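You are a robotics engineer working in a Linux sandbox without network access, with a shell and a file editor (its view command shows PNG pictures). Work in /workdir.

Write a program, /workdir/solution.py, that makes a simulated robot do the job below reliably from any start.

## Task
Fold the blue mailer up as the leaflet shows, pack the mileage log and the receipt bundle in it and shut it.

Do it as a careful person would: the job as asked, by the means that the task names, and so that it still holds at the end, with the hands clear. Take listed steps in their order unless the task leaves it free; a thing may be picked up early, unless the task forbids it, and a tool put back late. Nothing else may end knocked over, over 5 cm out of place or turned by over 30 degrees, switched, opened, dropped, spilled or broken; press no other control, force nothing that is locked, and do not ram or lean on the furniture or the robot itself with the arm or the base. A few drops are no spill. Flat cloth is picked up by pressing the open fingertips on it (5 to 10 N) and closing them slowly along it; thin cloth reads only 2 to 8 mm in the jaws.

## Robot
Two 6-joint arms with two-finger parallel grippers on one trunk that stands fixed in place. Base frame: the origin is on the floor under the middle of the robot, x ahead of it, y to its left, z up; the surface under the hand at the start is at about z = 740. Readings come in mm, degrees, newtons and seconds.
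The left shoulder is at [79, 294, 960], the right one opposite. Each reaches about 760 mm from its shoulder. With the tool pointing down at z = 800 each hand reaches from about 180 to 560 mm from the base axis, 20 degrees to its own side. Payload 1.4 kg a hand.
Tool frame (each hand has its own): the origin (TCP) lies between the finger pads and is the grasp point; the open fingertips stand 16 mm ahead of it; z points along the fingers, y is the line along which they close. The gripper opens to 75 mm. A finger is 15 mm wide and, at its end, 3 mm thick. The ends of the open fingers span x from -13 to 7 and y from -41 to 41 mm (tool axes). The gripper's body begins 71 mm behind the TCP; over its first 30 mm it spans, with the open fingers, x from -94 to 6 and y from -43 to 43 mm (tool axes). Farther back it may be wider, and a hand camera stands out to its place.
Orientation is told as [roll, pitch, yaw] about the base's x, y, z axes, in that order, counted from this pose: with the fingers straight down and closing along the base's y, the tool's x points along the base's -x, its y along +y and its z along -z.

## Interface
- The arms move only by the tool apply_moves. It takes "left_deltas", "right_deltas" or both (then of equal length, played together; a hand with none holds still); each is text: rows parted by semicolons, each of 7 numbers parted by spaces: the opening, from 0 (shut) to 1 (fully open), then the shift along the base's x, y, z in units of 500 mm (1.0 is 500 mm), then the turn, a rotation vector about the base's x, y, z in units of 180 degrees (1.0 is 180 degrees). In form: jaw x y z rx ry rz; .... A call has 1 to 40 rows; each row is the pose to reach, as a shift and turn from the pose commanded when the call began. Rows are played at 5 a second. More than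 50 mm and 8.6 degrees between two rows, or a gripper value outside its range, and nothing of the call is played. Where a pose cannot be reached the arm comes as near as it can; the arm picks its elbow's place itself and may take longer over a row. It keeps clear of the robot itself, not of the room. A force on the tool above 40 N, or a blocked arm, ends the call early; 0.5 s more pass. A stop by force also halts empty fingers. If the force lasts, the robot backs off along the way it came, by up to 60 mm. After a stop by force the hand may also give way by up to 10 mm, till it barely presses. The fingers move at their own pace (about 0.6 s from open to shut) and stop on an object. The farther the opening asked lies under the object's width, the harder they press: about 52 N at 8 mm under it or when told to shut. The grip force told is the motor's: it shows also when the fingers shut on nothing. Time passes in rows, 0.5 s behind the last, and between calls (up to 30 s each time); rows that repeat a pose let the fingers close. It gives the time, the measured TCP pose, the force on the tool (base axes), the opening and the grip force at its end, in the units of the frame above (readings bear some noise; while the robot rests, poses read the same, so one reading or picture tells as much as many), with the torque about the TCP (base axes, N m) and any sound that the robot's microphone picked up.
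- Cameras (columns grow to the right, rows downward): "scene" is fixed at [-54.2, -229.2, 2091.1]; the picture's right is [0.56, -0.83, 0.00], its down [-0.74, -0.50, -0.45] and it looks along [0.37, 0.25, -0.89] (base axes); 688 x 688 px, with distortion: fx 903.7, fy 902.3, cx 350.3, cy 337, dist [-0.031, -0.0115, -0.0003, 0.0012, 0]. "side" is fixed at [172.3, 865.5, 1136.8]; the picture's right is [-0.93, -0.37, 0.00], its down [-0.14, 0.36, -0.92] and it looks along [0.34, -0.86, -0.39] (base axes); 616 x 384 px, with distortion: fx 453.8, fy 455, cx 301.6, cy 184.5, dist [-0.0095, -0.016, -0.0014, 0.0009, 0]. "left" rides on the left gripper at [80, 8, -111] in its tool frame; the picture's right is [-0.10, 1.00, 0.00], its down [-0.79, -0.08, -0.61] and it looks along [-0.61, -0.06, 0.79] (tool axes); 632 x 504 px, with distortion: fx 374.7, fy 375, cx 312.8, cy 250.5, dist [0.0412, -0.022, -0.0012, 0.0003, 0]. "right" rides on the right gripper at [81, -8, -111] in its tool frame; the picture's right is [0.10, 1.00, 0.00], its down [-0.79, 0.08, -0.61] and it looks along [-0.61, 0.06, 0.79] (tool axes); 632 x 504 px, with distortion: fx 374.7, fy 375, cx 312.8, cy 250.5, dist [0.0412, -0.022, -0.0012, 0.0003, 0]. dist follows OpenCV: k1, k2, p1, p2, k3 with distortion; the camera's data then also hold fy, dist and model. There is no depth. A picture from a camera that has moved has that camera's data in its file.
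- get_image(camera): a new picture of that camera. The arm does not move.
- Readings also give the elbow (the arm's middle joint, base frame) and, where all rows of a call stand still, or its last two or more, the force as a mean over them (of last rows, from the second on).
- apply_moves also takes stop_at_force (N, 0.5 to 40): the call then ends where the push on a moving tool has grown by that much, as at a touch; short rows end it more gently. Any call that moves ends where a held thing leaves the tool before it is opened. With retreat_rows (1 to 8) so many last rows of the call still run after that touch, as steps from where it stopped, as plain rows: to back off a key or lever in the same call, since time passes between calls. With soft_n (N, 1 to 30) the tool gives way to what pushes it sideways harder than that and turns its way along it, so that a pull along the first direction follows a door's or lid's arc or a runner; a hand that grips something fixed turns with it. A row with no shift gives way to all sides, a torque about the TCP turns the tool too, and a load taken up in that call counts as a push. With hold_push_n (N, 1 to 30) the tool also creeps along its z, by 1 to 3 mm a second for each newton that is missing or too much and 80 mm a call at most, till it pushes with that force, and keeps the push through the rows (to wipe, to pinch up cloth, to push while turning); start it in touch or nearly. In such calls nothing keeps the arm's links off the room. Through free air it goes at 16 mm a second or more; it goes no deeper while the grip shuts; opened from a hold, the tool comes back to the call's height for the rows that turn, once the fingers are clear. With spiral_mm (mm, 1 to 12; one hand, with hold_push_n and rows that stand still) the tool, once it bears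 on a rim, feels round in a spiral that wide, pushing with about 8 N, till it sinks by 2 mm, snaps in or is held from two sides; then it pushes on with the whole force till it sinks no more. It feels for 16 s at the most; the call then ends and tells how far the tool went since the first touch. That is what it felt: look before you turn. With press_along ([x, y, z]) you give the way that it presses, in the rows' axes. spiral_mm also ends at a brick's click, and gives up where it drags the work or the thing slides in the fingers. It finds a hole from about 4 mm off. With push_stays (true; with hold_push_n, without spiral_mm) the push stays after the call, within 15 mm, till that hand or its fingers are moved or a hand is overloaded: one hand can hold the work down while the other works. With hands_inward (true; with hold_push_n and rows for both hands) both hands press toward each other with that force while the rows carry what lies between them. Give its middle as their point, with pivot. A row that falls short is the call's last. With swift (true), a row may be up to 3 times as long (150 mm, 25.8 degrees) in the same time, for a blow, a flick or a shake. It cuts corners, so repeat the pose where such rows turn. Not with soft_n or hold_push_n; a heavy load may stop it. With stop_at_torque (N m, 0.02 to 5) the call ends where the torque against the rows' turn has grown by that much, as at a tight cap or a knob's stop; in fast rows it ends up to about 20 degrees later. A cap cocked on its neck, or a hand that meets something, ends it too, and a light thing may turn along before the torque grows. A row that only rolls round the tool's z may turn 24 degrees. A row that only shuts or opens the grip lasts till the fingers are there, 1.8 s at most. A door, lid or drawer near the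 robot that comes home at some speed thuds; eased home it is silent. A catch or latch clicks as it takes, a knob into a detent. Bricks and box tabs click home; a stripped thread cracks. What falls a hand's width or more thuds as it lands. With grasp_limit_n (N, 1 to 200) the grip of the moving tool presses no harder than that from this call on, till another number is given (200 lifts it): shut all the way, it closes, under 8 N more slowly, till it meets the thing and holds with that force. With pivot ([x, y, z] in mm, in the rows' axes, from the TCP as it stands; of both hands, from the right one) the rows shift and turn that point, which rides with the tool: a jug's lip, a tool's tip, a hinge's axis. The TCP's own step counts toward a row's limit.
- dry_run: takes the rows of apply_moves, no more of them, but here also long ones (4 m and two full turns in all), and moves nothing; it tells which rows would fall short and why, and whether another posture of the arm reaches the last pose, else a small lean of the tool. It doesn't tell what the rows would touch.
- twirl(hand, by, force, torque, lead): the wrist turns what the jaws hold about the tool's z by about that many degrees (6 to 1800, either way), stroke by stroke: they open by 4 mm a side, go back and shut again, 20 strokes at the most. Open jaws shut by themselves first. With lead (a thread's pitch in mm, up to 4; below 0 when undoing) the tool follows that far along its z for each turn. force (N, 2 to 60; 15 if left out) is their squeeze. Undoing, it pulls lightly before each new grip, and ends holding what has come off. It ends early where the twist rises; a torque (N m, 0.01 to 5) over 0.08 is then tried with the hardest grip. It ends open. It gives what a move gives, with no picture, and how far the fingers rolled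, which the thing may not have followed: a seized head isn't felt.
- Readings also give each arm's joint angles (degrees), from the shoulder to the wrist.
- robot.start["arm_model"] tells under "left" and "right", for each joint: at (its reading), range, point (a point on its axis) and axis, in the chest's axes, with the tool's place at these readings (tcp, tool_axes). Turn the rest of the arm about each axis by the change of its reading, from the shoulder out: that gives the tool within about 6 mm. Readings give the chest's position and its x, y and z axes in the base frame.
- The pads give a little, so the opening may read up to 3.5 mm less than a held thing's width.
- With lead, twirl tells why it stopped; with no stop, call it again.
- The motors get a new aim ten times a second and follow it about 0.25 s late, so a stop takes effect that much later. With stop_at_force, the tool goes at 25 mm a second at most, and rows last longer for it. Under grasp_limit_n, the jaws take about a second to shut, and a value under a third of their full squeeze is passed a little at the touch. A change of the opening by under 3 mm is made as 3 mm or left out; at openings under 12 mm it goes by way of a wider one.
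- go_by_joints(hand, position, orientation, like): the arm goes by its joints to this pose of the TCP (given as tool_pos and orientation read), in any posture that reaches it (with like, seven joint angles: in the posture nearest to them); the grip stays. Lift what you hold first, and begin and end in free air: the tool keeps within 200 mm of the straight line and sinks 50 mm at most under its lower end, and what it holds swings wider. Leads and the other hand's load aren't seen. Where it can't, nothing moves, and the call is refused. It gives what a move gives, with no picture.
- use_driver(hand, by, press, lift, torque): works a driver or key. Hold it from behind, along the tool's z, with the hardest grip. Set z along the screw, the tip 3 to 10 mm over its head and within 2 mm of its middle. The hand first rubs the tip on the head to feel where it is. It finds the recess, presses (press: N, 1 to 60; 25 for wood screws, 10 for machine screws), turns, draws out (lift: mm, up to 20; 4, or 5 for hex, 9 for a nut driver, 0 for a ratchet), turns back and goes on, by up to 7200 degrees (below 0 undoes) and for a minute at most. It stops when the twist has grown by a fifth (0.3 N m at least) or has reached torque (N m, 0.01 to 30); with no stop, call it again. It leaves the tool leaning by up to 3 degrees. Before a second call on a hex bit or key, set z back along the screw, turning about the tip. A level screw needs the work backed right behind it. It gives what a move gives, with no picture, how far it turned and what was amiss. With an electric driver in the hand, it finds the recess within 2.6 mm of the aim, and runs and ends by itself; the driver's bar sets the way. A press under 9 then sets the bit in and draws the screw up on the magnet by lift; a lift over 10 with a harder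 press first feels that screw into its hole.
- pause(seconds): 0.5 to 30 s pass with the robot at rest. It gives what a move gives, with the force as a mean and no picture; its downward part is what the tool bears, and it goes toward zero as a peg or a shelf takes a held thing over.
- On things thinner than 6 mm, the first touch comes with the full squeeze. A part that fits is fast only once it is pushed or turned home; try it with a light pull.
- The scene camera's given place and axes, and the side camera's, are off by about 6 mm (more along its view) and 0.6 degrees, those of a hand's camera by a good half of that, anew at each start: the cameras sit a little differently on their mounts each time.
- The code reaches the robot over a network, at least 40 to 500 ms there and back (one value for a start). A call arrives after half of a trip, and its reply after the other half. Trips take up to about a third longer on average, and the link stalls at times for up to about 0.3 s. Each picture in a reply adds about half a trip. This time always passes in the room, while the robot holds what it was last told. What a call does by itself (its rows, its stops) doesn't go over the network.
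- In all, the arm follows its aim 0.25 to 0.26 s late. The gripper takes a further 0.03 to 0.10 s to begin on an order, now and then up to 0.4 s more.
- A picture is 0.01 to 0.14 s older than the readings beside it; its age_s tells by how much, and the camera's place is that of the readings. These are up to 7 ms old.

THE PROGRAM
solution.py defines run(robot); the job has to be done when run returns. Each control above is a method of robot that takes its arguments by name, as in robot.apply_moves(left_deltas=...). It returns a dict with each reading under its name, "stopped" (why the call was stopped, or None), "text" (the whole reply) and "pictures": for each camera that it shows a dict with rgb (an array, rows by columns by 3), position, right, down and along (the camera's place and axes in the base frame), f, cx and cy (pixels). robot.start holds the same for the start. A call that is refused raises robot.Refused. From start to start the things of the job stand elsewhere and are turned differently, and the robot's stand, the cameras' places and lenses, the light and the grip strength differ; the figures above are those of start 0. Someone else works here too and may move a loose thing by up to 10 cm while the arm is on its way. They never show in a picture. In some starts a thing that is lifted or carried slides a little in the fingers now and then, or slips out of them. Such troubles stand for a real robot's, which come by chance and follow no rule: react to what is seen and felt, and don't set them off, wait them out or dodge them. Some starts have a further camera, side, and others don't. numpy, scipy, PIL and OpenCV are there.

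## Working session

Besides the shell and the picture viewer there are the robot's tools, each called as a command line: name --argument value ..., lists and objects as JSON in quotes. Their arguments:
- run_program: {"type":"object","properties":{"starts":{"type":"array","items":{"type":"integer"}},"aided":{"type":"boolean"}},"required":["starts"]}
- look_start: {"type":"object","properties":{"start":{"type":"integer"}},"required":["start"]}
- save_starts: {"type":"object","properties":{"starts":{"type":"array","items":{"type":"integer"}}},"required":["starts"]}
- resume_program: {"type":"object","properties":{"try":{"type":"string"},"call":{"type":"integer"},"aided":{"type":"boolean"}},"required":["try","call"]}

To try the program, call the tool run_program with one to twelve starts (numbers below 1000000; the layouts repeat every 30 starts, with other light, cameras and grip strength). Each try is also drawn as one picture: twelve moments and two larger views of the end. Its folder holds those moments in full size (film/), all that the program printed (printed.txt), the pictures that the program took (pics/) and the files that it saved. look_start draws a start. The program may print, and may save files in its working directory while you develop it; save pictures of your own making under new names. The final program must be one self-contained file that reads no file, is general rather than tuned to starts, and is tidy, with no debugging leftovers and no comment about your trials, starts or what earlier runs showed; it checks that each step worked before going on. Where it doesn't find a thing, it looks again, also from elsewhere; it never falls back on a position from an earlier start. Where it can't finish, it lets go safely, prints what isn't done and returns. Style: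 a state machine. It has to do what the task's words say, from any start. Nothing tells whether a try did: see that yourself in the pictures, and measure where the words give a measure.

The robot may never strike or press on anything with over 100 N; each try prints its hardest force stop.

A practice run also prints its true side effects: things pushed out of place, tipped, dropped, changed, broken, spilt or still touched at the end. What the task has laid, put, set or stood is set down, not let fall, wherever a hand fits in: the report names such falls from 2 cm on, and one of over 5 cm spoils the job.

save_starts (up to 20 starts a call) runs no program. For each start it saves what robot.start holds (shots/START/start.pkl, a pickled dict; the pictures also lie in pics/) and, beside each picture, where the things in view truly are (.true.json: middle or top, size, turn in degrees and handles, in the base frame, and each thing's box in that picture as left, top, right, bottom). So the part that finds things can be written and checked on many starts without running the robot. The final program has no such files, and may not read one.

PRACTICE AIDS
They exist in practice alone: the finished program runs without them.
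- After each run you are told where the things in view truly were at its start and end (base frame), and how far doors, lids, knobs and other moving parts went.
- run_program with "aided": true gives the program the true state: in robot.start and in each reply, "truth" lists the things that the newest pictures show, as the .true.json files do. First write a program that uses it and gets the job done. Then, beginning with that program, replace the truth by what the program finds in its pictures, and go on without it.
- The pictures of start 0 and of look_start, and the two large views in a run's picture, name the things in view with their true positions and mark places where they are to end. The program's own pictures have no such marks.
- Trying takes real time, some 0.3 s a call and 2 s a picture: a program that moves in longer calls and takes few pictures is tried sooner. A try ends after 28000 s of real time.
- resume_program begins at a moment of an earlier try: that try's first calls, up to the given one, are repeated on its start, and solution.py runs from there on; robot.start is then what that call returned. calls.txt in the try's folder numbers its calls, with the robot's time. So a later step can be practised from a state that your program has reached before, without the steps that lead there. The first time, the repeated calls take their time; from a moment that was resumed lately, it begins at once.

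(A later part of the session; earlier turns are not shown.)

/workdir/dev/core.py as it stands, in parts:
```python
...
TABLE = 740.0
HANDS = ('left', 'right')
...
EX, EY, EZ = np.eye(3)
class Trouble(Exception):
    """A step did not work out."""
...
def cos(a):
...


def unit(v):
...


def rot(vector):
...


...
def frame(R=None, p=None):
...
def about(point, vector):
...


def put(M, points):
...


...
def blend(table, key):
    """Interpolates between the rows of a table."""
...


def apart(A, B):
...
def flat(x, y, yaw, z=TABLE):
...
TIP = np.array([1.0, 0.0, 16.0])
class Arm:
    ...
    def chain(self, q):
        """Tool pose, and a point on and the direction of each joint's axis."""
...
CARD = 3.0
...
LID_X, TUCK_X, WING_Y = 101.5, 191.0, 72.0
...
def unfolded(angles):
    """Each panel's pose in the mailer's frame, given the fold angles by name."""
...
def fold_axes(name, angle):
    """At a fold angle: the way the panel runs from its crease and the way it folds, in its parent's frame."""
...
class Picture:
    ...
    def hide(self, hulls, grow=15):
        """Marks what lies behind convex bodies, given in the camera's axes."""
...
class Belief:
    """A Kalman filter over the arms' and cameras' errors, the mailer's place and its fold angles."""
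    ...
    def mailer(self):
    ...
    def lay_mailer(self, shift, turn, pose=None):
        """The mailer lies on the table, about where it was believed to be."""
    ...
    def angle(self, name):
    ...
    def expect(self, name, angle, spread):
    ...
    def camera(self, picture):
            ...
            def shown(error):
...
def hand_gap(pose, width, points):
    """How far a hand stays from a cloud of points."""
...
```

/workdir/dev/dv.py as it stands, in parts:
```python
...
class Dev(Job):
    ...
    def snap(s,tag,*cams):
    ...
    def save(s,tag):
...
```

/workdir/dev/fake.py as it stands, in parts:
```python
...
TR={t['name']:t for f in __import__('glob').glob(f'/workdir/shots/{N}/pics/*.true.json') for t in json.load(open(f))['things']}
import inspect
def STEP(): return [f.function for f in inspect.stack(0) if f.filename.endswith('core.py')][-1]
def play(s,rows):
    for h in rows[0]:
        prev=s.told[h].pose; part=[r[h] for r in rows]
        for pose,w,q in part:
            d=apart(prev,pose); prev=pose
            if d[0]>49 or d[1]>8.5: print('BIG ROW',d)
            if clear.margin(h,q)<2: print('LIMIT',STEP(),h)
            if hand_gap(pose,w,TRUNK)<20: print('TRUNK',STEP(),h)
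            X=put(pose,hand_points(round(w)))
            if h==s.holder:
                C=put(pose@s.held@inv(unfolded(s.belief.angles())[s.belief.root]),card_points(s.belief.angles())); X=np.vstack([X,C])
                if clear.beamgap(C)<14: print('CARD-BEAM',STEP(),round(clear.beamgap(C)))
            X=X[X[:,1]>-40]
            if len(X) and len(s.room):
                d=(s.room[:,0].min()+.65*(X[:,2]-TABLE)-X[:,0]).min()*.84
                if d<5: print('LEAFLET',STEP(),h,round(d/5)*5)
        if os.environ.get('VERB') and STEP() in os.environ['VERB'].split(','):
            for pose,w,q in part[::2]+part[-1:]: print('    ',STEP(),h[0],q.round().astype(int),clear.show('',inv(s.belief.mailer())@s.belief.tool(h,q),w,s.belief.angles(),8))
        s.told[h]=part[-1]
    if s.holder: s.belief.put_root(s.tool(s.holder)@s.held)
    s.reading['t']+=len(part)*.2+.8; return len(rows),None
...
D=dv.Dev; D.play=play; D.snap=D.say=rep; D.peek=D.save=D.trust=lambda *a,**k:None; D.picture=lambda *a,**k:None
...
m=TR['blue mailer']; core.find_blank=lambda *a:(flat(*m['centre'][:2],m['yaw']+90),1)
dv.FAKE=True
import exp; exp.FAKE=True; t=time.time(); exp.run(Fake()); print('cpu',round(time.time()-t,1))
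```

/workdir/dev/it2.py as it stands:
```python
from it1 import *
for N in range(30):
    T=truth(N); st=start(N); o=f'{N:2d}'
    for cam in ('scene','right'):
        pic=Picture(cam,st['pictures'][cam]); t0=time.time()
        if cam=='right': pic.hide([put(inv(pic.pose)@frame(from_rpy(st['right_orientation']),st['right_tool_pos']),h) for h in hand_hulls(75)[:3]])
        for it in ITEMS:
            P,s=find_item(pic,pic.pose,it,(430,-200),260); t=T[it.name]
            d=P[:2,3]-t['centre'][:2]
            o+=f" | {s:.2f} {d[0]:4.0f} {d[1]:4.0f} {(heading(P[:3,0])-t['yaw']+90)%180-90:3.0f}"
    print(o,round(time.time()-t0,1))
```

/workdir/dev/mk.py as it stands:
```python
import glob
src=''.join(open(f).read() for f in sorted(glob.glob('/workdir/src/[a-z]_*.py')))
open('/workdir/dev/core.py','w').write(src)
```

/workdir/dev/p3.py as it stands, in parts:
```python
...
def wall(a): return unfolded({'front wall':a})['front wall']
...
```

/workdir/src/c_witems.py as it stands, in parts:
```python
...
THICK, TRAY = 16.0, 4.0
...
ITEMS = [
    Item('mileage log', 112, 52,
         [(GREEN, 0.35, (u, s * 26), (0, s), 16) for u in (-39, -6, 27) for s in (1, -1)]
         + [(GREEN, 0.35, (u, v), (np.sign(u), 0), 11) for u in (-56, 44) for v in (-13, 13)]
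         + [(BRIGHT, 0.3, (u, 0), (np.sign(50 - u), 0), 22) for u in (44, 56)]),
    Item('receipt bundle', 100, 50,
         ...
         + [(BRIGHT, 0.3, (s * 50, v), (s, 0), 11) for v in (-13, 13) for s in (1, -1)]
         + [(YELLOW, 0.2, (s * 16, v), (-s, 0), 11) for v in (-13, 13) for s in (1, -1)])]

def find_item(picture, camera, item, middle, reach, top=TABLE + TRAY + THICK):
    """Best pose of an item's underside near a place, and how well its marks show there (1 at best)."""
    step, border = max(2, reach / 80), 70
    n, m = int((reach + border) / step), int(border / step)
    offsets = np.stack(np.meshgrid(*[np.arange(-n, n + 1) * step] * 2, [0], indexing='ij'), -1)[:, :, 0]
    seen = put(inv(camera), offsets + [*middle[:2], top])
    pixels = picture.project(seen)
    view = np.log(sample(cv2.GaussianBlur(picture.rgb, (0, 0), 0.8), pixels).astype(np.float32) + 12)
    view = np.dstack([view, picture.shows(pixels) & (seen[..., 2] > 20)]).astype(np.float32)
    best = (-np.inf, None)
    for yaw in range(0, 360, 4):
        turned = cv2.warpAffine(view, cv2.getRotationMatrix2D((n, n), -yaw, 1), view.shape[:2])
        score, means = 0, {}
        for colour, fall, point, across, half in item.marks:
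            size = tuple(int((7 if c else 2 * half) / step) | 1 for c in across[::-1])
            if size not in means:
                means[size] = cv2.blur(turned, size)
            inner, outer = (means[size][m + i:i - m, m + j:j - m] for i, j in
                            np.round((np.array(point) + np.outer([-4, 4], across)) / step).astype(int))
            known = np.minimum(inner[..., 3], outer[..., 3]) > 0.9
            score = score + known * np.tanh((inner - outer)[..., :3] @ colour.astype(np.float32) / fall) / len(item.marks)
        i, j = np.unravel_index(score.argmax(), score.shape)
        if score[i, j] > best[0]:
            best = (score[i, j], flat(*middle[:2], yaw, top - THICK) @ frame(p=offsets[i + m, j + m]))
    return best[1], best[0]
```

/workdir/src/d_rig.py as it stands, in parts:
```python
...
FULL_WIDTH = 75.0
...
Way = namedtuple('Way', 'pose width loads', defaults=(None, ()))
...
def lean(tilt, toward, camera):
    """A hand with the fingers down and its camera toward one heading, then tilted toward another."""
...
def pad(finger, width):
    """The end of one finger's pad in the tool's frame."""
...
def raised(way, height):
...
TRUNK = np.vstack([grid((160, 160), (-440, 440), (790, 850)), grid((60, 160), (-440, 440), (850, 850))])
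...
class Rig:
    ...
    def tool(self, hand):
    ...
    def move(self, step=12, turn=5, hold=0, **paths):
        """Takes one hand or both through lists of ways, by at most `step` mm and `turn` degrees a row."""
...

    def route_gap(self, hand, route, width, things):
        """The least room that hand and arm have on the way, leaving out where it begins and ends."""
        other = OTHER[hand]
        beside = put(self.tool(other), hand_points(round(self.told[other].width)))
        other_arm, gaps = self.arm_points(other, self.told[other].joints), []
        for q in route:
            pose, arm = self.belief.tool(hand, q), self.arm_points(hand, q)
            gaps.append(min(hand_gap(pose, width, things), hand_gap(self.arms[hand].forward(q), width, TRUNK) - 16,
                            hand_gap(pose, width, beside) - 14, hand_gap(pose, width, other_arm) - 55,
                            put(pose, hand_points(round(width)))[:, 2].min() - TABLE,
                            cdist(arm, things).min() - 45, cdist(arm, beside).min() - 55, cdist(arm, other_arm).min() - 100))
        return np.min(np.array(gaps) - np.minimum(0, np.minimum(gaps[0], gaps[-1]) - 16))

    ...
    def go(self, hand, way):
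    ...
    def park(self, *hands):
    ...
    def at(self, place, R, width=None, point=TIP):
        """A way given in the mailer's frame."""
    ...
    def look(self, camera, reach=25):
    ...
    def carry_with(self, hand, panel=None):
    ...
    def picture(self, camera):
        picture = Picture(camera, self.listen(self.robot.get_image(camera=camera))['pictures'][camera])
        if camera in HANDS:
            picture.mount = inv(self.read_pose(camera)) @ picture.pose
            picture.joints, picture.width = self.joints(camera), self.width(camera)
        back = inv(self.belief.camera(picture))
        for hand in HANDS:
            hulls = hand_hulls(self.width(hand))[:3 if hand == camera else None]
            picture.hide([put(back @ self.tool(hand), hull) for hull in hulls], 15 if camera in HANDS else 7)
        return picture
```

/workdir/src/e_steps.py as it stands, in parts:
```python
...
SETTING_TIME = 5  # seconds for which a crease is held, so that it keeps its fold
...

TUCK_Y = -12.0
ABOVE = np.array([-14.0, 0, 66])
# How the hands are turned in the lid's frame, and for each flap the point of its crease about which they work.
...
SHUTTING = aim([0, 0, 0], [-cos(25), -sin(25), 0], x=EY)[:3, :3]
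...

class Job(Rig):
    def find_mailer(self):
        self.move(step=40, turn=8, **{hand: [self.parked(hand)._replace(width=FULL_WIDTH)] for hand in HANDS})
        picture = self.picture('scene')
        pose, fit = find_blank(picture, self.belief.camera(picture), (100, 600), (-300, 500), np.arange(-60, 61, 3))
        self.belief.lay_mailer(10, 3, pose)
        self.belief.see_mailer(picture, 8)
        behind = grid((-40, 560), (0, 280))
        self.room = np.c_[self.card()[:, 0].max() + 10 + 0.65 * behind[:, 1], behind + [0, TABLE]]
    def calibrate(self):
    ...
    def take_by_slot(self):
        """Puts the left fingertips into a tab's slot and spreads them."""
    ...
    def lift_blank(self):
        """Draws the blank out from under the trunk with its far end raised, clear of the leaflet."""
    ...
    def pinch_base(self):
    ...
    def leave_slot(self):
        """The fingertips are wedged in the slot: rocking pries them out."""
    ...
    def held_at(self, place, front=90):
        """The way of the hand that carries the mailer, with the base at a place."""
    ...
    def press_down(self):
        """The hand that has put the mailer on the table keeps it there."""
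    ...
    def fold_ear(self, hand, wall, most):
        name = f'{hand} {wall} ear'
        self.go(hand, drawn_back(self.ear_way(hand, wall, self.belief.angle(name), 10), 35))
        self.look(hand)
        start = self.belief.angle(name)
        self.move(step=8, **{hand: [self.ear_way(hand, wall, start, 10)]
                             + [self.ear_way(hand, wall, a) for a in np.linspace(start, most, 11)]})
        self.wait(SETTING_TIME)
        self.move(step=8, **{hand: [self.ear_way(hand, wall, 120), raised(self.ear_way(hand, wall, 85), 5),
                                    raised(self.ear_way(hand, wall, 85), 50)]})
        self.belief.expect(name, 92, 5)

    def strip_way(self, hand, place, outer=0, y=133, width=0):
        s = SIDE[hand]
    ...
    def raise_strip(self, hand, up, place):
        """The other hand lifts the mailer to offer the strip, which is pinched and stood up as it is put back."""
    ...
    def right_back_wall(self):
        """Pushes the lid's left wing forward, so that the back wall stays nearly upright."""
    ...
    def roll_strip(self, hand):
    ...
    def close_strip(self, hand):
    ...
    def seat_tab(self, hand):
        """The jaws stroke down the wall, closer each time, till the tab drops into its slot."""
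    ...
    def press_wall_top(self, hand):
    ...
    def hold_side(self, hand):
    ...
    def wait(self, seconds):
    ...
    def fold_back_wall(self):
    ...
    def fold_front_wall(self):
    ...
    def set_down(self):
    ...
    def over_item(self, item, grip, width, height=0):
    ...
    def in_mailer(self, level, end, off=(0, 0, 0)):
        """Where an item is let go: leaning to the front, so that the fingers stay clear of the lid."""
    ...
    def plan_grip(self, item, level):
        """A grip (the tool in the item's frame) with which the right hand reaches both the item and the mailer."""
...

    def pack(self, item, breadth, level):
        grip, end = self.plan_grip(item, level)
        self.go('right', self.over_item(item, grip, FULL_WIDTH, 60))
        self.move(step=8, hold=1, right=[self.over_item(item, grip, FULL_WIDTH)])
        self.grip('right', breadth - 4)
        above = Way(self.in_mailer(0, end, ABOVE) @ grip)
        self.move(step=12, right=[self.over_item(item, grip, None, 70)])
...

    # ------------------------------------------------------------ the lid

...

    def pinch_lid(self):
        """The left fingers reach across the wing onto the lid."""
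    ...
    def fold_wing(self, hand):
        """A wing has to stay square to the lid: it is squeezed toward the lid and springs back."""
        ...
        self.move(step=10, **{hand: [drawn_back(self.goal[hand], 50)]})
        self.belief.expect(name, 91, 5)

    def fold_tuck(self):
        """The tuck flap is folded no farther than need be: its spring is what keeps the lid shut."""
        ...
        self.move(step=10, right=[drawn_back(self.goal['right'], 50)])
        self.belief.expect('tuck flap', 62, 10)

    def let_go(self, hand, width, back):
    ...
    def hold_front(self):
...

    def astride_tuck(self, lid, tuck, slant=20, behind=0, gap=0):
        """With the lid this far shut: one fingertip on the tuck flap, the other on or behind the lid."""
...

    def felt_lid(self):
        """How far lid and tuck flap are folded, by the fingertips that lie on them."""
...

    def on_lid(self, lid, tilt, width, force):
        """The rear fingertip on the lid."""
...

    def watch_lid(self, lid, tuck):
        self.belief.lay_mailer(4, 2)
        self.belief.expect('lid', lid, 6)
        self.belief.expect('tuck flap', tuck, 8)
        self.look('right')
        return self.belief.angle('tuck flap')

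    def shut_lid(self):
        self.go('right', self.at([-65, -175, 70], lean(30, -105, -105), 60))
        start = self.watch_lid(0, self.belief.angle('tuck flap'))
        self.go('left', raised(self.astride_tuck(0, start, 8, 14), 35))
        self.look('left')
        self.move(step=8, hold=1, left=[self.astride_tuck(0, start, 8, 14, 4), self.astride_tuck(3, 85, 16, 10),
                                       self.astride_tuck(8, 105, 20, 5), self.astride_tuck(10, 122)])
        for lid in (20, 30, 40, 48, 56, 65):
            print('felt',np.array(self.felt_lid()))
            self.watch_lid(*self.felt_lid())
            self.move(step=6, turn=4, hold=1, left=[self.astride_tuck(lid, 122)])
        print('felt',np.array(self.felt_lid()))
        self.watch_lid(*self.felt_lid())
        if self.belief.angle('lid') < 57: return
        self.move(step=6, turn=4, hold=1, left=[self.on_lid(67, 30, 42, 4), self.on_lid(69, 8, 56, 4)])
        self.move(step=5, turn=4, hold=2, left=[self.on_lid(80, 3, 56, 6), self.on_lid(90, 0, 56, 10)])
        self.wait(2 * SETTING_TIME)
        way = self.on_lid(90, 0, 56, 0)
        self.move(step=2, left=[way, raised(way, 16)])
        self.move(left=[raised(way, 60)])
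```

```bash
cd /workdir; sed -i 's/(s \* 16, v), (-s, 0), 11)/(s * 16, v), (s, 0), 11)/' src/c_witems.py; cd dev; python3 mk.py; python3 it2.py
```

```text
 0 | 0.71    1  -12  -0 | 0.78   10   -6   1 | 0.26 -158   15  -4 | 0.69   -0  -21   1 0.4
 1 | 0.59  -13  -12  -1 | 0.41   -7  -69 -48 | 0.86    3    4   3 | 0.57   79  -52  16 0.4
 2 | 0.69   10   -7   3 | 0.92   10  -14   0 | 0.45  -20   -3   3 | 0.94  -16   -3   4 0.4
 3 | 0.77   -7   10   0 | 0.53  -36  254  61 | 0.63  -18    1   4 | 0.55   28  -87  13 0.4
 4 | 0.47    1    1  -2 | 0.67    1    7   3 | 0.83  -22   18   6 | 0.77  -21   15   3 0.4
 5 | 0.41  -13    1  -4 | 0.58  -66   31 -23 | 0.71  -11  -15   4 | 0.93   -5  -13   1 0.4
 6 | 0.50   23    5   2 | 0.66   11    4   3 | 0.58  -11    7   2 | 0.77    1   10   3 0.4
 7 | 0.75    9    2  -1 | 0.76    9    4  -0 | 0.48  -14   -6  -1 | 0.55    8  -12   0 0.4
 8 | 0.68   11    3  -1 | 0.76    5    5   0 | 0.45   14   45   3 | 0.42   81  -30   4 0.4
 9 | 0.76  -14    1   0 | 0.83  -14   -1   1 | 0.66   -7  -11  -4 | 0.56    7 -111   5 0.4
10 | 0.63   -2  -12   1 | 0.79    2   -1   2 | 0.60   14    7  -7 | 0.47  109  -29   2 0.4
11 | 0.73   -1   -6   0 | 0.82    1   -3   1 | 0.47    3  -12  -4 | 0.46  -18   99  21 0.4
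12 | 0.68   11  -11  -2 | 0.82   12   -7  -1 | 0.59  -10  -25  -2 | 0.41  -96   13 -33 0.4
13 | 0.77   -2   -8   2 | 0.91    2   -7  -1 | 0.72   -7    6  -2 | 0.80   -9    4  -9 0.4
14 | 0.73   13    8   2 | 0.82   11   15  -5 | 0.41   11   27  -6 | 0.96   -8    1  -5 0.4
15 | 0.35    1   22   7 | 0.89    1   18  -0 | 0.75   -6   19  -5 | 0.77   -0   23   0 0.4
16 | 0.65  -13   13   2 | 0.83  -14   18   3 | 0.57  -19   24   2 | 0.50  -84   34 -69 0.4
17 | 0.76   -7   -2   2 | 0.80   -7   -1   3 | 0.41   -7   16  -2 | 0.95  -15    7  -1 0.4
18 | 0.56    7   -6   3 | 0.81    5    0  -0 | 0.27  105   10  -9 | 0.43  -18  -56 -56 0.4
19 | 0.73    3    0   1 | 0.87    4    0  -2 | 0.57   -8    1  -3 | 0.79  -11    9   2 0.4
20 | 0.57   12   -7   1 | 0.81   12    0   2 | 0.47   11   -3  -3 | 0.41 -103  -39  38 0.4
21 | 0.69   -5  -11  -2 | 0.79   -5   -9  -1 | 0.59  -18   -4   6 | 0.50  -33 -102  15 0.4
22 | 0.68   -6    7  -2 | 0.86   -8   11  -1 | 0.59    8   42  -2 | 0.46  -92   36   7 0.4
23 | 0.47  -15    1  -0 | 0.49  129  155 -51 | 0.79    4    4  -0 | 0.83    7    5  -3 0.4
24 | 0.26 -108   20  89 | 0.50  104  179 -30 | 0.65   -5   -0   5 | 0.88   -4    0  -2 0.4
25 | 0.63    3  -10  -1 | 0.89   -8   -9   0 | 0.70  -23   -1  -5 | 0.83  -24    6  -0 0.4
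26 | 0.34 -200  -18 -88 | 0.87   -4    1  -3 | 0.70   -8   -3   0 | 0.81    4   -6   1 0.4
27 | 0.74    2   -0  -1 | 0.81    1    0   0 | 0.54   -7   -6  -1 | 0.79   -6   -7   0 0.4
28 | 0.56  -15    5   0 | 0.85   -9    4   1 | 0.34  -16  -96  -8 | 0.46  -56  -19  45 0.4
29 | 0.70   -8   13   0 | 0.91   -8   12   1 | 0.49   19   -2   4 | 0.83   23   -6   1 0.4
```

```bash
cd /workdir; python3 - <<'E'
p='src/c_witems.py'; s=open(p).read()
s=s.replace("""            score = score + known * np.tanh((inner - outer)[..., :3] @ colour.astype(np.float32) / fall) / len(item.marks)
""","""            shown = np.tanh((inner - outer)[..., :3] @ colour.astype(np.float32) / fall)
            score = score + known * np.clip(2.5 * shown - 0.6, -0.8, shown.clip(0)) / len(item.marks)
""")
open(p,'w').write(s)

p='src/d_rig.py'; s=open(p).read()
s=s.replace("""            picture.hide([put(back @ self.tool(hand), hull) for hull in hulls], 15 if camera in HANDS else 7)
""","""            picture.hide([put(back @ self.tool(hand), hull) for hull in hulls], 15 if camera in HANDS else 7)
        if camera == 'scene':
            picture.hide([put(back, hull) for hand in HANDS for hull in self.arm_hulls(hand)] + [put(back, TRUNK)], 3)
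""")
s=s.replace("""    def route_gap(self""","""    def arm_hulls(self, hand):
        joints = self.arms[hand].chain(self.joints(hand) + self.belief.x[Belief.OFFSETS[hand]])[1]
        ball = unit([v for v in itertools.product((-1, 0, 1), repeat=3) if any(v)])
        return [np.vstack([a + 45 * ball, b + 45 * ball]) for a, b in zip(joints, joints[1:])]

    def route_gap(self""")
open(p,'w').write(s)

p='src/e_steps.py'; s=open(p).read()
a=s.index("    def pack(self"); b=s.index("    # ------------------------------------------------------------ the lid")
s=s[:a]+'''    def see_item(self, camera, item, middle, reach, **level):
        picture = self.picture(camera)
        pose, fit = find_item(picture, self.belief.camera(picture), item, middle, reach, **level)
        return pose if fit > 0.45 else None

    def locate(self, item):
        """Looks for an item with the scene camera, and then with the right hand from here and there."""
        for view in [None] + SURVEY:
            if view:
                self.go('right', view)
            pose = self.see_item('right' if view else 'scene', item, (430, -200), 320)
            if pose is not None:
                return pose
        raise Trouble(f'the {item.name} is nowhere to be seen')

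    def pick(self, item, level):
        """Returns the grip and which way round the item is to go in."""
        pose = self.locate(item)
        for _ in range(4):
            grip, end = self.plan_grip(pose, level)
            self.go('right', self.over_item(pose, grip, FULL_WIDTH, 60))
            aimed, pose = pose, self.see_item('right', item, pose[:2, 3], 110)
            if pose is None:
                pose = self.locate(item)
                continue
            if pose[:3, 0] @ aimed[:3, 0] < 0:
                pose = pose @ flat(0, 0, 180, 0)
            if max(apart(pose, aimed)) < 15:
                break
        else:
            raise Trouble(f'the {item.name} is not where it was seen')
        self.move(step=8, hold=1, right=[self.over_item(pose, grip, FULL_WIDTH, 35), self.over_item(pose, grip, FULL_WIDTH)])
        self.grip('right', item.breadth - 4)
        self.move(step=12, right=[self.over_item(pose, grip, None, 70)])
        return grip, end

    def put_in(self, item, level, grip, end):
        above = Way(self.in_mailer(0, end, ABOVE) @ grip)
        self.move(step=25, hold=1, right=[Way(self.in_mailer(0, end, ABOVE - 200 * EY) @ grip), above])
        self.look('right')
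        self.move(step=6, hold=1, right=[Way(self.in_mailer(level, end) @ grip)])
        self.grip('right', item.breadth + 5)
        self.move(step=8, right=[above])

'''+s[b:]
s=s.replace("TUCK_Y = -12.0\n","SURVEY = [Way(frame(lean(0, 0, 180), [x, y, 1000]), FULL_WIDTH) for x, y in ((300, -240), (440, -240), (370, -120), (370, -370))]\nTUCK_Y = -12.0\n")
a=s.index("    def astride_tuck(self"); b=s.index("    def felt_lid")
s=s[:a]+'''    def astride_tuck(self, lid, tuck, slant=20, behind=0, gap=0, extra=0):
        """With the lid this far shut: one fingertip on the tuck flap, the other on or behind the lid."""
        along, inward = fold_axes('tuck flap', tuck)
        tip = [TUCK_X, 20, CARD / 2] + 34 * along - (CARD / 2 + gap) * inward
        R, width = rot(EY * slant) @ SHUTTING, tip[2] / cos(slant) + behind
        pose = self.belief.mailer() @ unfolded({'back wall': 90, 'lid': lid})['lid']
        push = pose[:3, :3] @ (blend({0: (-3.5, 0, 0.3), 35: (-3.5, 0, 2), 60: (-2.8, 0, 2)}, lid) + extra * EZ)
        return Way(pose @ frame(R, tip - R @ pad(-1, width)), width, [] if gap else [(push, TIP)])

'''+s[b:]
a=s.index("    def watch_lid(self")
s=s[:a]+'''    def watch_lid(self, lid, tuck):
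        self.belief.lay_mailer(4, 2)
        self.belief.expect('lid', lid, 5)
        self.belief.expect('tuck flap', tuck, 6)
        self.look('right')
        return self.belief.angle('lid'), self.belief.angle('tuck flap')

    def enter_tuck(self):
        """Turns the lid down with the tuck flap held just so far in that it passes the front wall."""
        self.go('right', self.at([-65, -175, 70], lean(30, -105, -105), 60))
        start = self.watch_lid(0, self.belief.angle('tuck flap'))[1]
        self.go('left', raised(self.astride_tuck(0, start, 8, 14), 35))
        self.look('left')
        target, fold, extra = 10, 122, 0
        self.move(step=8, hold=1, left=[self.astride_tuck(0, start, 8, 14, 4), self.astride_tuck(3, 85, 16, 10),
                                       self.astride_tuck(8, 105, 20, 5), self.astride_tuck(target, fold)])
        for _ in range(14):
            lid, tuck = self.watch_lid(*self.felt_lid())
            if lid > 65:
                return
            fold += 0.6 * (np.clip(tuck, 115, 124) - tuck)
            extra = np.clip(extra + (target - lid + 2) / 20, -1, 2)
            if lid < 38 or tuck > 110:
                target = min(target + 9, lid + 14, 65)
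            self.move(step=6, turn=4, hold=1, left=[self.astride_tuck(target, fold, extra=extra)])
        raise Trouble('the lid does not come down')

    def press_lid(self):
        self.move(step=6, turn=4, hold=1, left=[self.on_lid(68, 30, 42, 4), self.on_lid(70, 8, 56, 4)])
        self.move(step=5, turn=4, hold=2, left=[self.on_lid(80, 3, 56, 6), self.on_lid(90, 0, 56, 10)])
        self.wait(2 * SETTING_TIME)
        way = self.on_lid(90, 0, 56, 0)
        self.move(step=2, left=[way, raised(way, 16)])
        self.move(left=[raised(way, 60)])
        for name in ('lid', 'tuck flap'):
            self.belief.expect(name, 90, 2)
'''
s=s.replace("""        self.belief.expect(name, 92, 5)
""","""        self.belief.expect(name, 92, 5)
        self.look(hand)
""").replace("""        self.belief.expect(name, 91, 5)
""","""        self.belief.expect(name, 91, 5)
        self.look(hand)
""").replace("""        self.belief.expect('tuck flap', 62, 10)
""","""        self.belief.expect('tuck flap', 58, 8)
        self.look('right')
""")
s=s.replace("class Job(Rig):","class Skills(Rig):")
open(p,'w').write(s)
open('src/f_machine.py','w').write('''

# ---------------------------------------------------------------- the state machine

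class Job(Skills):
    STATES = ['begin', 'take', 'hand_over', 'back_wall', 'front_wall', 'left_ears', 'left_raise', 'left_roll', 'swap', 'right_ears',
              'right_raise', 'right_roll', 'pack_log', 'pack_bundle', 'right_wing', 'tuck', 'left_wing', 'shut']

    def begin(self):
        self.find_mailer()
        self.park(*HANDS)
        self.calibrate()

    def take(self):
        self.take_by_slot()
        self.lift_blank()

    def hand_over(self):
        self.pinch_base()
        self.leave_slot()

    def back_wall(self):
        self.fold_back_wall()

    def front_wall(self):
        self.fold_front_wall()
        self.set_down()

    def left_ears(self):
        self.fold_ear('left', 'back', 150)
        self.fold_ear('left', 'front', 148)
        self.park('left')

    def left_raise(self):
        self.raise_strip('left', flat(360, 60, 12, TABLE + 90) @ about(-48 * EY, EX * 20), flat(360, 160, 0))
        self.look('left')
        self.right_back_wall()

    def lock(self, hand):
        clicks = self.clicks
        self.roll_strip(hand)
        self.close_strip(hand)
        self.seat_tab(hand)
        self.press_wall_top(hand)
        if self.clicks == clicks:
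            raise Trouble(f'the {hand} wall does not lock')

    def left_roll(self):
        self.lock('left')

    def shift(self, place):
        self.move(hold=1, left=[self.goal['left']._replace(loads=())])
        self.carry_with('left', 'base')
        here = self.belief.mailer()
        self.move(left=[self.held_at(frame(p=8 * EZ) @ here), self.held_at(frame(p=8 * EZ) @ place), self.held_at(place)])

    def swap(self):
        self.hold_side('left')
        self.let_go('right', 24, 70)
        self.park('right')
        self.shift(flat(363, 254, -21))
        self.press_down()
        self.look('scene')

    def right_ears(self):
        self.fold_ear('right', 'back', 153)
        self.fold_ear('right', 'front', 148)
        self.park('right')

    def right_raise(self):
        self.raise_strip('right', flat(360, 190, -8, TABLE + 60) @ about(80 * EY, EX * -20), flat(365, 150, 0))
        self.look('right')

    def right_roll(self):
        self.lock('right')
        self.park('right')
        self.shift(flat(352, 120, 0))
        self.let_go('left', 30, 70)
        self.park('left')
        self.look('scene')

    def pack(self, item, level):
        self.put_in(item, level, *self.pick(item, level))
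        self.see_item('right', item, self.belief.mailer()[:2, 3], 40, top=TABLE + CARD + level + THICK)
        self.park('right')

    def pack_log(self):
        self.pack(ITEMS[0], 0)

    def pack_bundle(self):
        self.pack(ITEMS[1], THICK)

    def right_wing(self):
        self.pinch_lid()
        self.fold_wing('right')

    def tuck(self):
        self.fold_tuck()

    def left_wing(self):
        self.let_go('left', 30, 70)
        self.hold_front()
        self.fold_wing('left')
        self.let_go('right', 30, 70)

    def shut(self):
        self.enter_tuck()
        self.press_lid()
        self.look('right')
        self.park(*HANDS)
        self.look('scene')
''')
E
cat > dev/exp.py <<'E'
from dv import *
def run(robot):
    g=Dev(robot)
    for state in g.STATES:
        getattr(g,state)(); g.snap(state,'scene'); g.save(state)
E
cd dev; python3 mk.py; python3 it2.py | awk '{print $1,$3,$8,$13,$18}' | tr '\n' ';'; echo; python3 - <<'E'
p='/workdir/dev/fake.py'; s=open(p).read()
s=s.replace("dv.FAKE=True","""D.see_item=lambda s,c,it,*a,**k:flat(*TR[it.name]['centre'][:2],TR[it.name]['yaw'],744)
_seat=D.seat_tab
def seat(s,h): _seat(s,h); s.clicks+=1
D.seat_tab=seat
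dv.FAKE=True""")
open(p,'w').write(s)
E
python3 fake.py 27 2>&1 | uniq | cut -c1-200; cat allfake.sh
```

```text
0 0.71 0.78 0.22 0.64;1 0.46 0.22 0.86 0.50;2 0.67 0.92 0.45 0.94;3 0.77 0.37 0.60 0.37;4 0.30 0.65 0.83 0.77;5 0.24 0.52 0.71 0.93;6 0.31 0.57 0.56 0.77;7 0.75 0.75 0.48 0.51;8 0.68 0.76 0.40 0.29;9 0.76 0.83 0.66 0.53;10 0.63 0.79 0.52 0.31;11 0.73 0.82 0.42 0.28;12 0.68 0.82 0.59 0.33;13 0.77 0.91 0.70 0.79;14 0.73 0.77 0.36 0.96;15 0.10 0.89 0.75 0.76;16 0.64 0.83 0.52 0.35;17 0.76 0.78 0.35 0.95;18 0.51 0.81 0.26 0.41;19 0.73 0.87 0.56 0.79;20 0.52 0.81 0.46 0.25;21 0.69 0.79 0.58 0.32;22 0.68 0.86 0.57 0.28;23 0.28 0.33 0.79 0.83;24 0.13 0.30 0.65 0.88;25 0.59 0.89 0.70 0.83;26 0.10 0.87 0.70 0.81;27 0.74 0.81 0.54 0.79;28 0.51 0.85 0.33 0.34;29 0.70 0.91 0.44 0.83;
begin t=40 gap 546
take t=59  L [-1.  77.3  4.3] q[ 14   4 107  75  76  68]: b=1f low=1f gap 330
hand_over t=78  L [ 3.4 85.6 39.3] q[  7 -11 115  69  70  66]:   R [-26.   -0.    1.5] q[ 65  22 147 -74  99 -89]: b=-2f fw=-3b lfe=-2f gap 50
back_wall t=114  L [114.9  20.   -8.9] q[ -3 -17 129 -45  11  -6]:   R [-26.   -0.    1.5] q[ 21  -3 121 -40  26 -17]: b=-2f fw=-3b lfe=-2f gap 129
front_wall t=162  R [-46.5 -48.   17.5] q[ 55  47  96  20  75 -31]: fw=-2f rfe=4f gap 106
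left_ears t=196  R [-46.5 -48.   17.5] q[ 55  47  96  20  75 -31]: fw=-2f rfe=4f gap 106
left_raise t=231  L [ 30.6 140.3 152. ] q[-20  34  89  71  47 -21]:   R [-46.2 -48.   17.5] q[ 54  47  96  20  74 -31]: fw=-3f rfe=4f gap 100
TRUNK left_roll left
left_roll t=288  L [-24.  78.  74.] q[  9   5 136  22  93  37]:   R [-46.2 -48.   17.5] q[ 54  47  96  20  74 -31]: fw=-3f rfe=4f gap 28
swap t=313  L [-20.8  79.9  25. ] q[ -8  21 133  14  81 -28]: l=2f lfe=-2f llw=1f low=-5f lwt=-3f liw=-5f gap 608
right_ears t=347  L [-20.8  79.9  25. ] q[ -8  21 133  14  81 -28]: l=2f lfe=-2f llw=1f low=-5f lwt=-3f liw=-5f gap 608
right_raise t=375  L [-20.8  79.9  25. ] q[ 15  17 139  10  95  14]: l=2f lfe=-2f llw=1f low=-5f lwt=-3f liw=-5f  R [-43.4 -87.7 126.3] q[ 56  34  82  51 105  54]:  gap 87
right_roll t=462 gap 568
pack_log t=492 gap 555
pack_bundle t=520 gap 556
right_wing t=557  L [48.1 50.  93. ] q[ -7  39 113  38  42  79]: l=-2f llw=-2f  R [  37.9 -122.7  118.9] q[ 24  25 124 -13  32 -40]:  gap 137
tuck t=575  L [48.1 50.  93. ] q[ -7  39 113  38  42  79]: l=-2f llw=-2f  R [ 44.4 -40.7 216.4] q[ 43  37  60  58  64 -41]:  gap 80
LIMIT left_wing left
left_wing t=617  L [ 38.1 115.8 130.9] q[-18  37 105  60  42  62]:   R [-46.5 -60.1  78.6] q[ 55  38  87  43  82 -34]:  gap 58
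Traceback (most recent call last):
  File "/workdir/dev/fake.py", line 54, in <module>
    import exp; exp.FAKE=True; t=time.time(); exp.run(Fake()); print('cpu',round(time.time()-t,1))
                                              ~~~~~~~^^^^^^^^
  File "/workdir/dev/exp.py", line 5, in run
    getattr(g,state)(); g.snap(state,'scene'); g.save(state)
    ~~~~~~~~~~~~~~~~^^
  File "/workdir/dev/core.py", line 1609, in shut
    self.enter_tuck()
    ~~~~~~~~~~~~~~~^^
  File "/workdir/dev/core.py", line 1492, in enter_tuck
    raise Trouble('the lid does not come down')
core.Trouble: the lid does not come down
#!/bin/bash
one(){ echo "$1: $(python3 fake.py $1 2>&1 | grep -v '^  \|^Traceback\|^cpu' | uniq | tail -${T:-4} | cut -c1-130 | tr '\n' '|')"; }
export -f one; echo ${@:-$(seq 0 29)} | tr ' ' '\n' | xargs -P2 -I{} bash -c 'one {}' | sort -n
```

```bash
cd /workdir; sed -i 's/if lid > 65:/if lid > 64:/; s/target = min(target + 9, lid + 14, 65)/target = min(target + 9, lid + 14, 66)/' src/e_steps.py; cd dev; python3 mk.py; python3 - <<'E'
p='/workdir/dev/fake.py'; s=open(p).read()
s=s.replace("def STEP(): return [f.function for f in inspect.stack(0) if f.filename.endswith('core.py')][-1]","def STEP(): return [f.function for f in inspect.stack(0) if f.filename.endswith('core.py') and f.function not in ('move','go','grip','carry','go_any','play')][0]")
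s=s.replace("print('LIMIT',STEP(),h)","print('LIMIT',STEP(),h,np.argmin(np.minimum(q-s.arms[h].limits[:,0],s.arms[h].limits[:,1]-q)))").replace("print('TRUNK',STEP(),h)","print('TRUNK',STEP(),h,round(hand_gap(pose,w,TRUNK)/4)*4)")
open(p,'w').write(s)
E
sed -i "s/grep -v '^  \\\\|^Traceback\\\\|^cpu'/grep -v '^  \\\\|^Traceback\\\\|^cpu\\\\| t=[0-9]'/; s/T:-4/T:-8/" allfake.sh; cat allfake.sh; time ./allfake.sh
```

```text
#!/bin/bash
one(){ echo "$1: $(python3 fake.py $1 2>&1 | grep -v '^  \|^Traceback\|^cpu\| t=[0-9]' | uniq | tail -${T:-8} | cut -c1-130 | tr '\n' '|')"; }
export -f one; echo ${@:-$(seq 0 29)} | tr ' ' '\n' | xargs -P2 -I{} bash -c 'one {}' | sort -n
0: TRUNK roll_strip left 20|LIMIT push_round left 3|
1: LEAFLET press_down right 5|LEAFLET press_down right 0|LEAFLET press_down right -5|LEAFLET press_down right -10|TRUNK roll_strip left 20|LIMIT push_round left 3|
2: LEAFLET press_down right 0|LEAFLET press_down right -5|TRUNK roll_strip left 20|LIMIT push_round left 3|
3: TRUNK roll_strip left 20|LIMIT push_round left 3|
4: LEAFLET raise_strip right 5|LEAFLET press_down right 0|LEAFLET press_down right -5|LEAFLET press_down right -10|LEAFLET press_down right -15|TRUNK roll_strip left 20|LIMIT push_round left 3|
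5: LEAFLET press_down right 5|TRUNK roll_strip left 20|LIMIT push_round left 3|
6: LEAFLET press_down right 5|LEAFLET press_down right 0|TRUNK roll_strip left 20|LIMIT push_round left 3|
7: TRUNK roll_strip left 20|LIMIT push_round left 3|
8: LEAFLET raise_strip right 0|LEAFLET raise_strip right -10|LEAFLET press_down right -15|LEAFLET press_down right -20|LEAFLET press_down right -25|LEAFLET press_down right -30|TRUNK roll_strip left 20|LIMIT push_round left 3|
9: TRUNK roll_strip left 20|LIMIT push_round left 3|
10: LEAFLET raise_strip right -10|LEAFLET raise_strip right -20|LEAFLET press_down right -25|LEAFLET press_down right -30|LEAFLET press_down right -35|LEAFLET press_down right -40|TRUNK roll_strip left 20|LIMIT push_round left 3|
11: TRUNK roll_strip left 20|LIMIT push_round left 3|
12: TRUNK roll_strip left 20|LIMIT push_round left 3|
13: TRUNK roll_strip left 20|LIMIT push_round left 3|
14: LEAFLET raise_strip right 0|LEAFLET raise_strip right -10|LEAFLET press_down right -15|LEAFLET press_down right -20|LEAFLET press_down right -25|LEAFLET press_down right -30|TRUNK roll_strip left 20|LIMIT push_round left 3|
15: TRUNK roll_strip left 20|LIMIT push_round left 3|
16: TRUNK roll_strip left 20|LIMIT push_round left 3|
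17: LEAFLET press_down right 0|LEAFLET press_down right -5|TRUNK roll_strip left 20|LIMIT push_round left 3|
18: LEAFLET raise_strip right 0|LEAFLET raise_strip right -10|LEAFLET press_down right -15|LEAFLET press_down right -20|LEAFLET press_down right -25|LEAFLET press_down right -30|TRUNK roll_strip left 20|LIMIT push_round left 3|
19: LEAFLET raise_strip right -5|LEAFLET press_down right -10|LEAFLET press_down right -15|LEAFLET press_down right -20|TRUNK roll_strip left 20|LIMIT push_round left 3|
20: TRUNK roll_strip left 20|LIMIT push_round left 3|
21: LEAFLET raise_strip right 5|LEAFLET press_down right 0|LEAFLET press_down right -5|LEAFLET press_down right -10|LEAFLET press_down right -15|TRUNK roll_strip left 20|LIMIT push_round left 3|
22: LEAFLET press_down right 5|LEAFLET press_down right 0|TRUNK roll_strip left 20|LIMIT push_round left 3|
23: LEAFLET raise_strip right 5|LEAFLET press_down right 0|LEAFLET press_down right -5|LEAFLET press_down right -10|LEAFLET press_down right -15|TRUNK roll_strip left 20|LIMIT push_round left 3|
24: LEAFLET raise_strip right -5|LEAFLET press_down right -10|LEAFLET press_down right -15|LEAFLET press_down right -20|LEAFLET press_down right -25|TRUNK roll_strip left 20|LIMIT push_round left 3|
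25: LEAFLET raise_strip right 0|LEAFLET raise_strip right -10|LEAFLET press_down right -15|LEAFLET press_down right -20|LEAFLET press_down right -25|LEAFLET press_down right -30|TRUNK roll_strip left 20|LIMIT push_round left 3|
26: TRUNK roll_strip left 20|LIMIT push_round left 3|
27: TRUNK roll_strip left 20|LIMIT push_round left 3|
28: TRUNK roll_strip left 20|LIMIT push_round left 3|
29: TRUNK roll_strip left 20|LIMIT push_round left 3|
real	1m2.201s
user	2m1.899s
sys	0m1.167s
```

```bash
cd /workdir/dev; VERB=push_round,push_flap,fold_wing python3 fake.py 27 2>&1 | grep -A14 '^tuck' | tail -12 | cut -c1-120;  VERB=roll_strip python3 fake.py 27 2>&1 | grep -B6 -A6 TRUNK | cut -c1-150
```

```text
     push_round l [-22  41  91  73  43  58] : 
     push_round l [-25  44  83  82  45  53] : 
     push_round l [-26  45  82  82  45  53] : 
     push_round l [-22  44  89  73  43  57] : 
     push_round l [-20  44  93  68  43  59] : 
     push_round l [-20  44  93  68  43  59] : 
     push_flap l [-19  44  94  65  42  61] : 
     push_flap l [-17  44  97  60  41  64] : 
     push_flap l [-14  44 100  54  40  67] : llw=4f
     push_flap l [-14  44 100  54  40  67] : llw=4f
     push_flap r [ 57  50  88  34  82 -32] : b=7f fw=-10f rfe=-1f row=2b rwt=-2f riw=-5f
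     push_flap r [ 57  50  88  34  82 -32] : b=7f fw=-10f rfe=-1f row=2b rwt=-2f riw=-5f
     roll_strip l [-22  33  93  66  46 -22] : 
     roll_strip l [-27  31 102  57  44 -24] : 
     roll_strip l [-32  29 110  48  42 -26] : 
     roll_strip l [-36  27 119  39  40 -28] : 
     roll_strip l [-39  26 123  35  39 -29] : 
     roll_strip l [-39  26 123  35  39 -29] : 
TRUNK roll_strip left 20
     roll_strip l [-38  27 124  32  39 -28] : 
     roll_strip l [-37  28 126  28  39 -27] : 
     roll_strip l [-36  30 128  23  39 -25] : 
     roll_strip l [-35  28 130  21  39 -23] : liw=-1f
     roll_strip l [-33  26 132  20  38 -20] : liw=2f
     roll_strip l [-31  23 134  19  38 -17] : 
```

```bash
cd /workdir; sed -i 's/flat(360, 160, 0))/flat(368, 160, 0))/' src/f_machine.py; cat > dev/exp.py <<'E'
from dv import *
def run(robot):
    g=Dev(robot)
    for state in g.STATES:
        try: getattr(g,state)()
        except Exception:
            g.snap('FAILED '+state,'scene','left','right'); raise
        g.snap(state,'scene'); g.save(state)
E
cd dev; python3 mk.py; ./allfake.sh 27 0
```

```text
0: LIMIT push_round left 3|
27: LIMIT push_round left 3|
```

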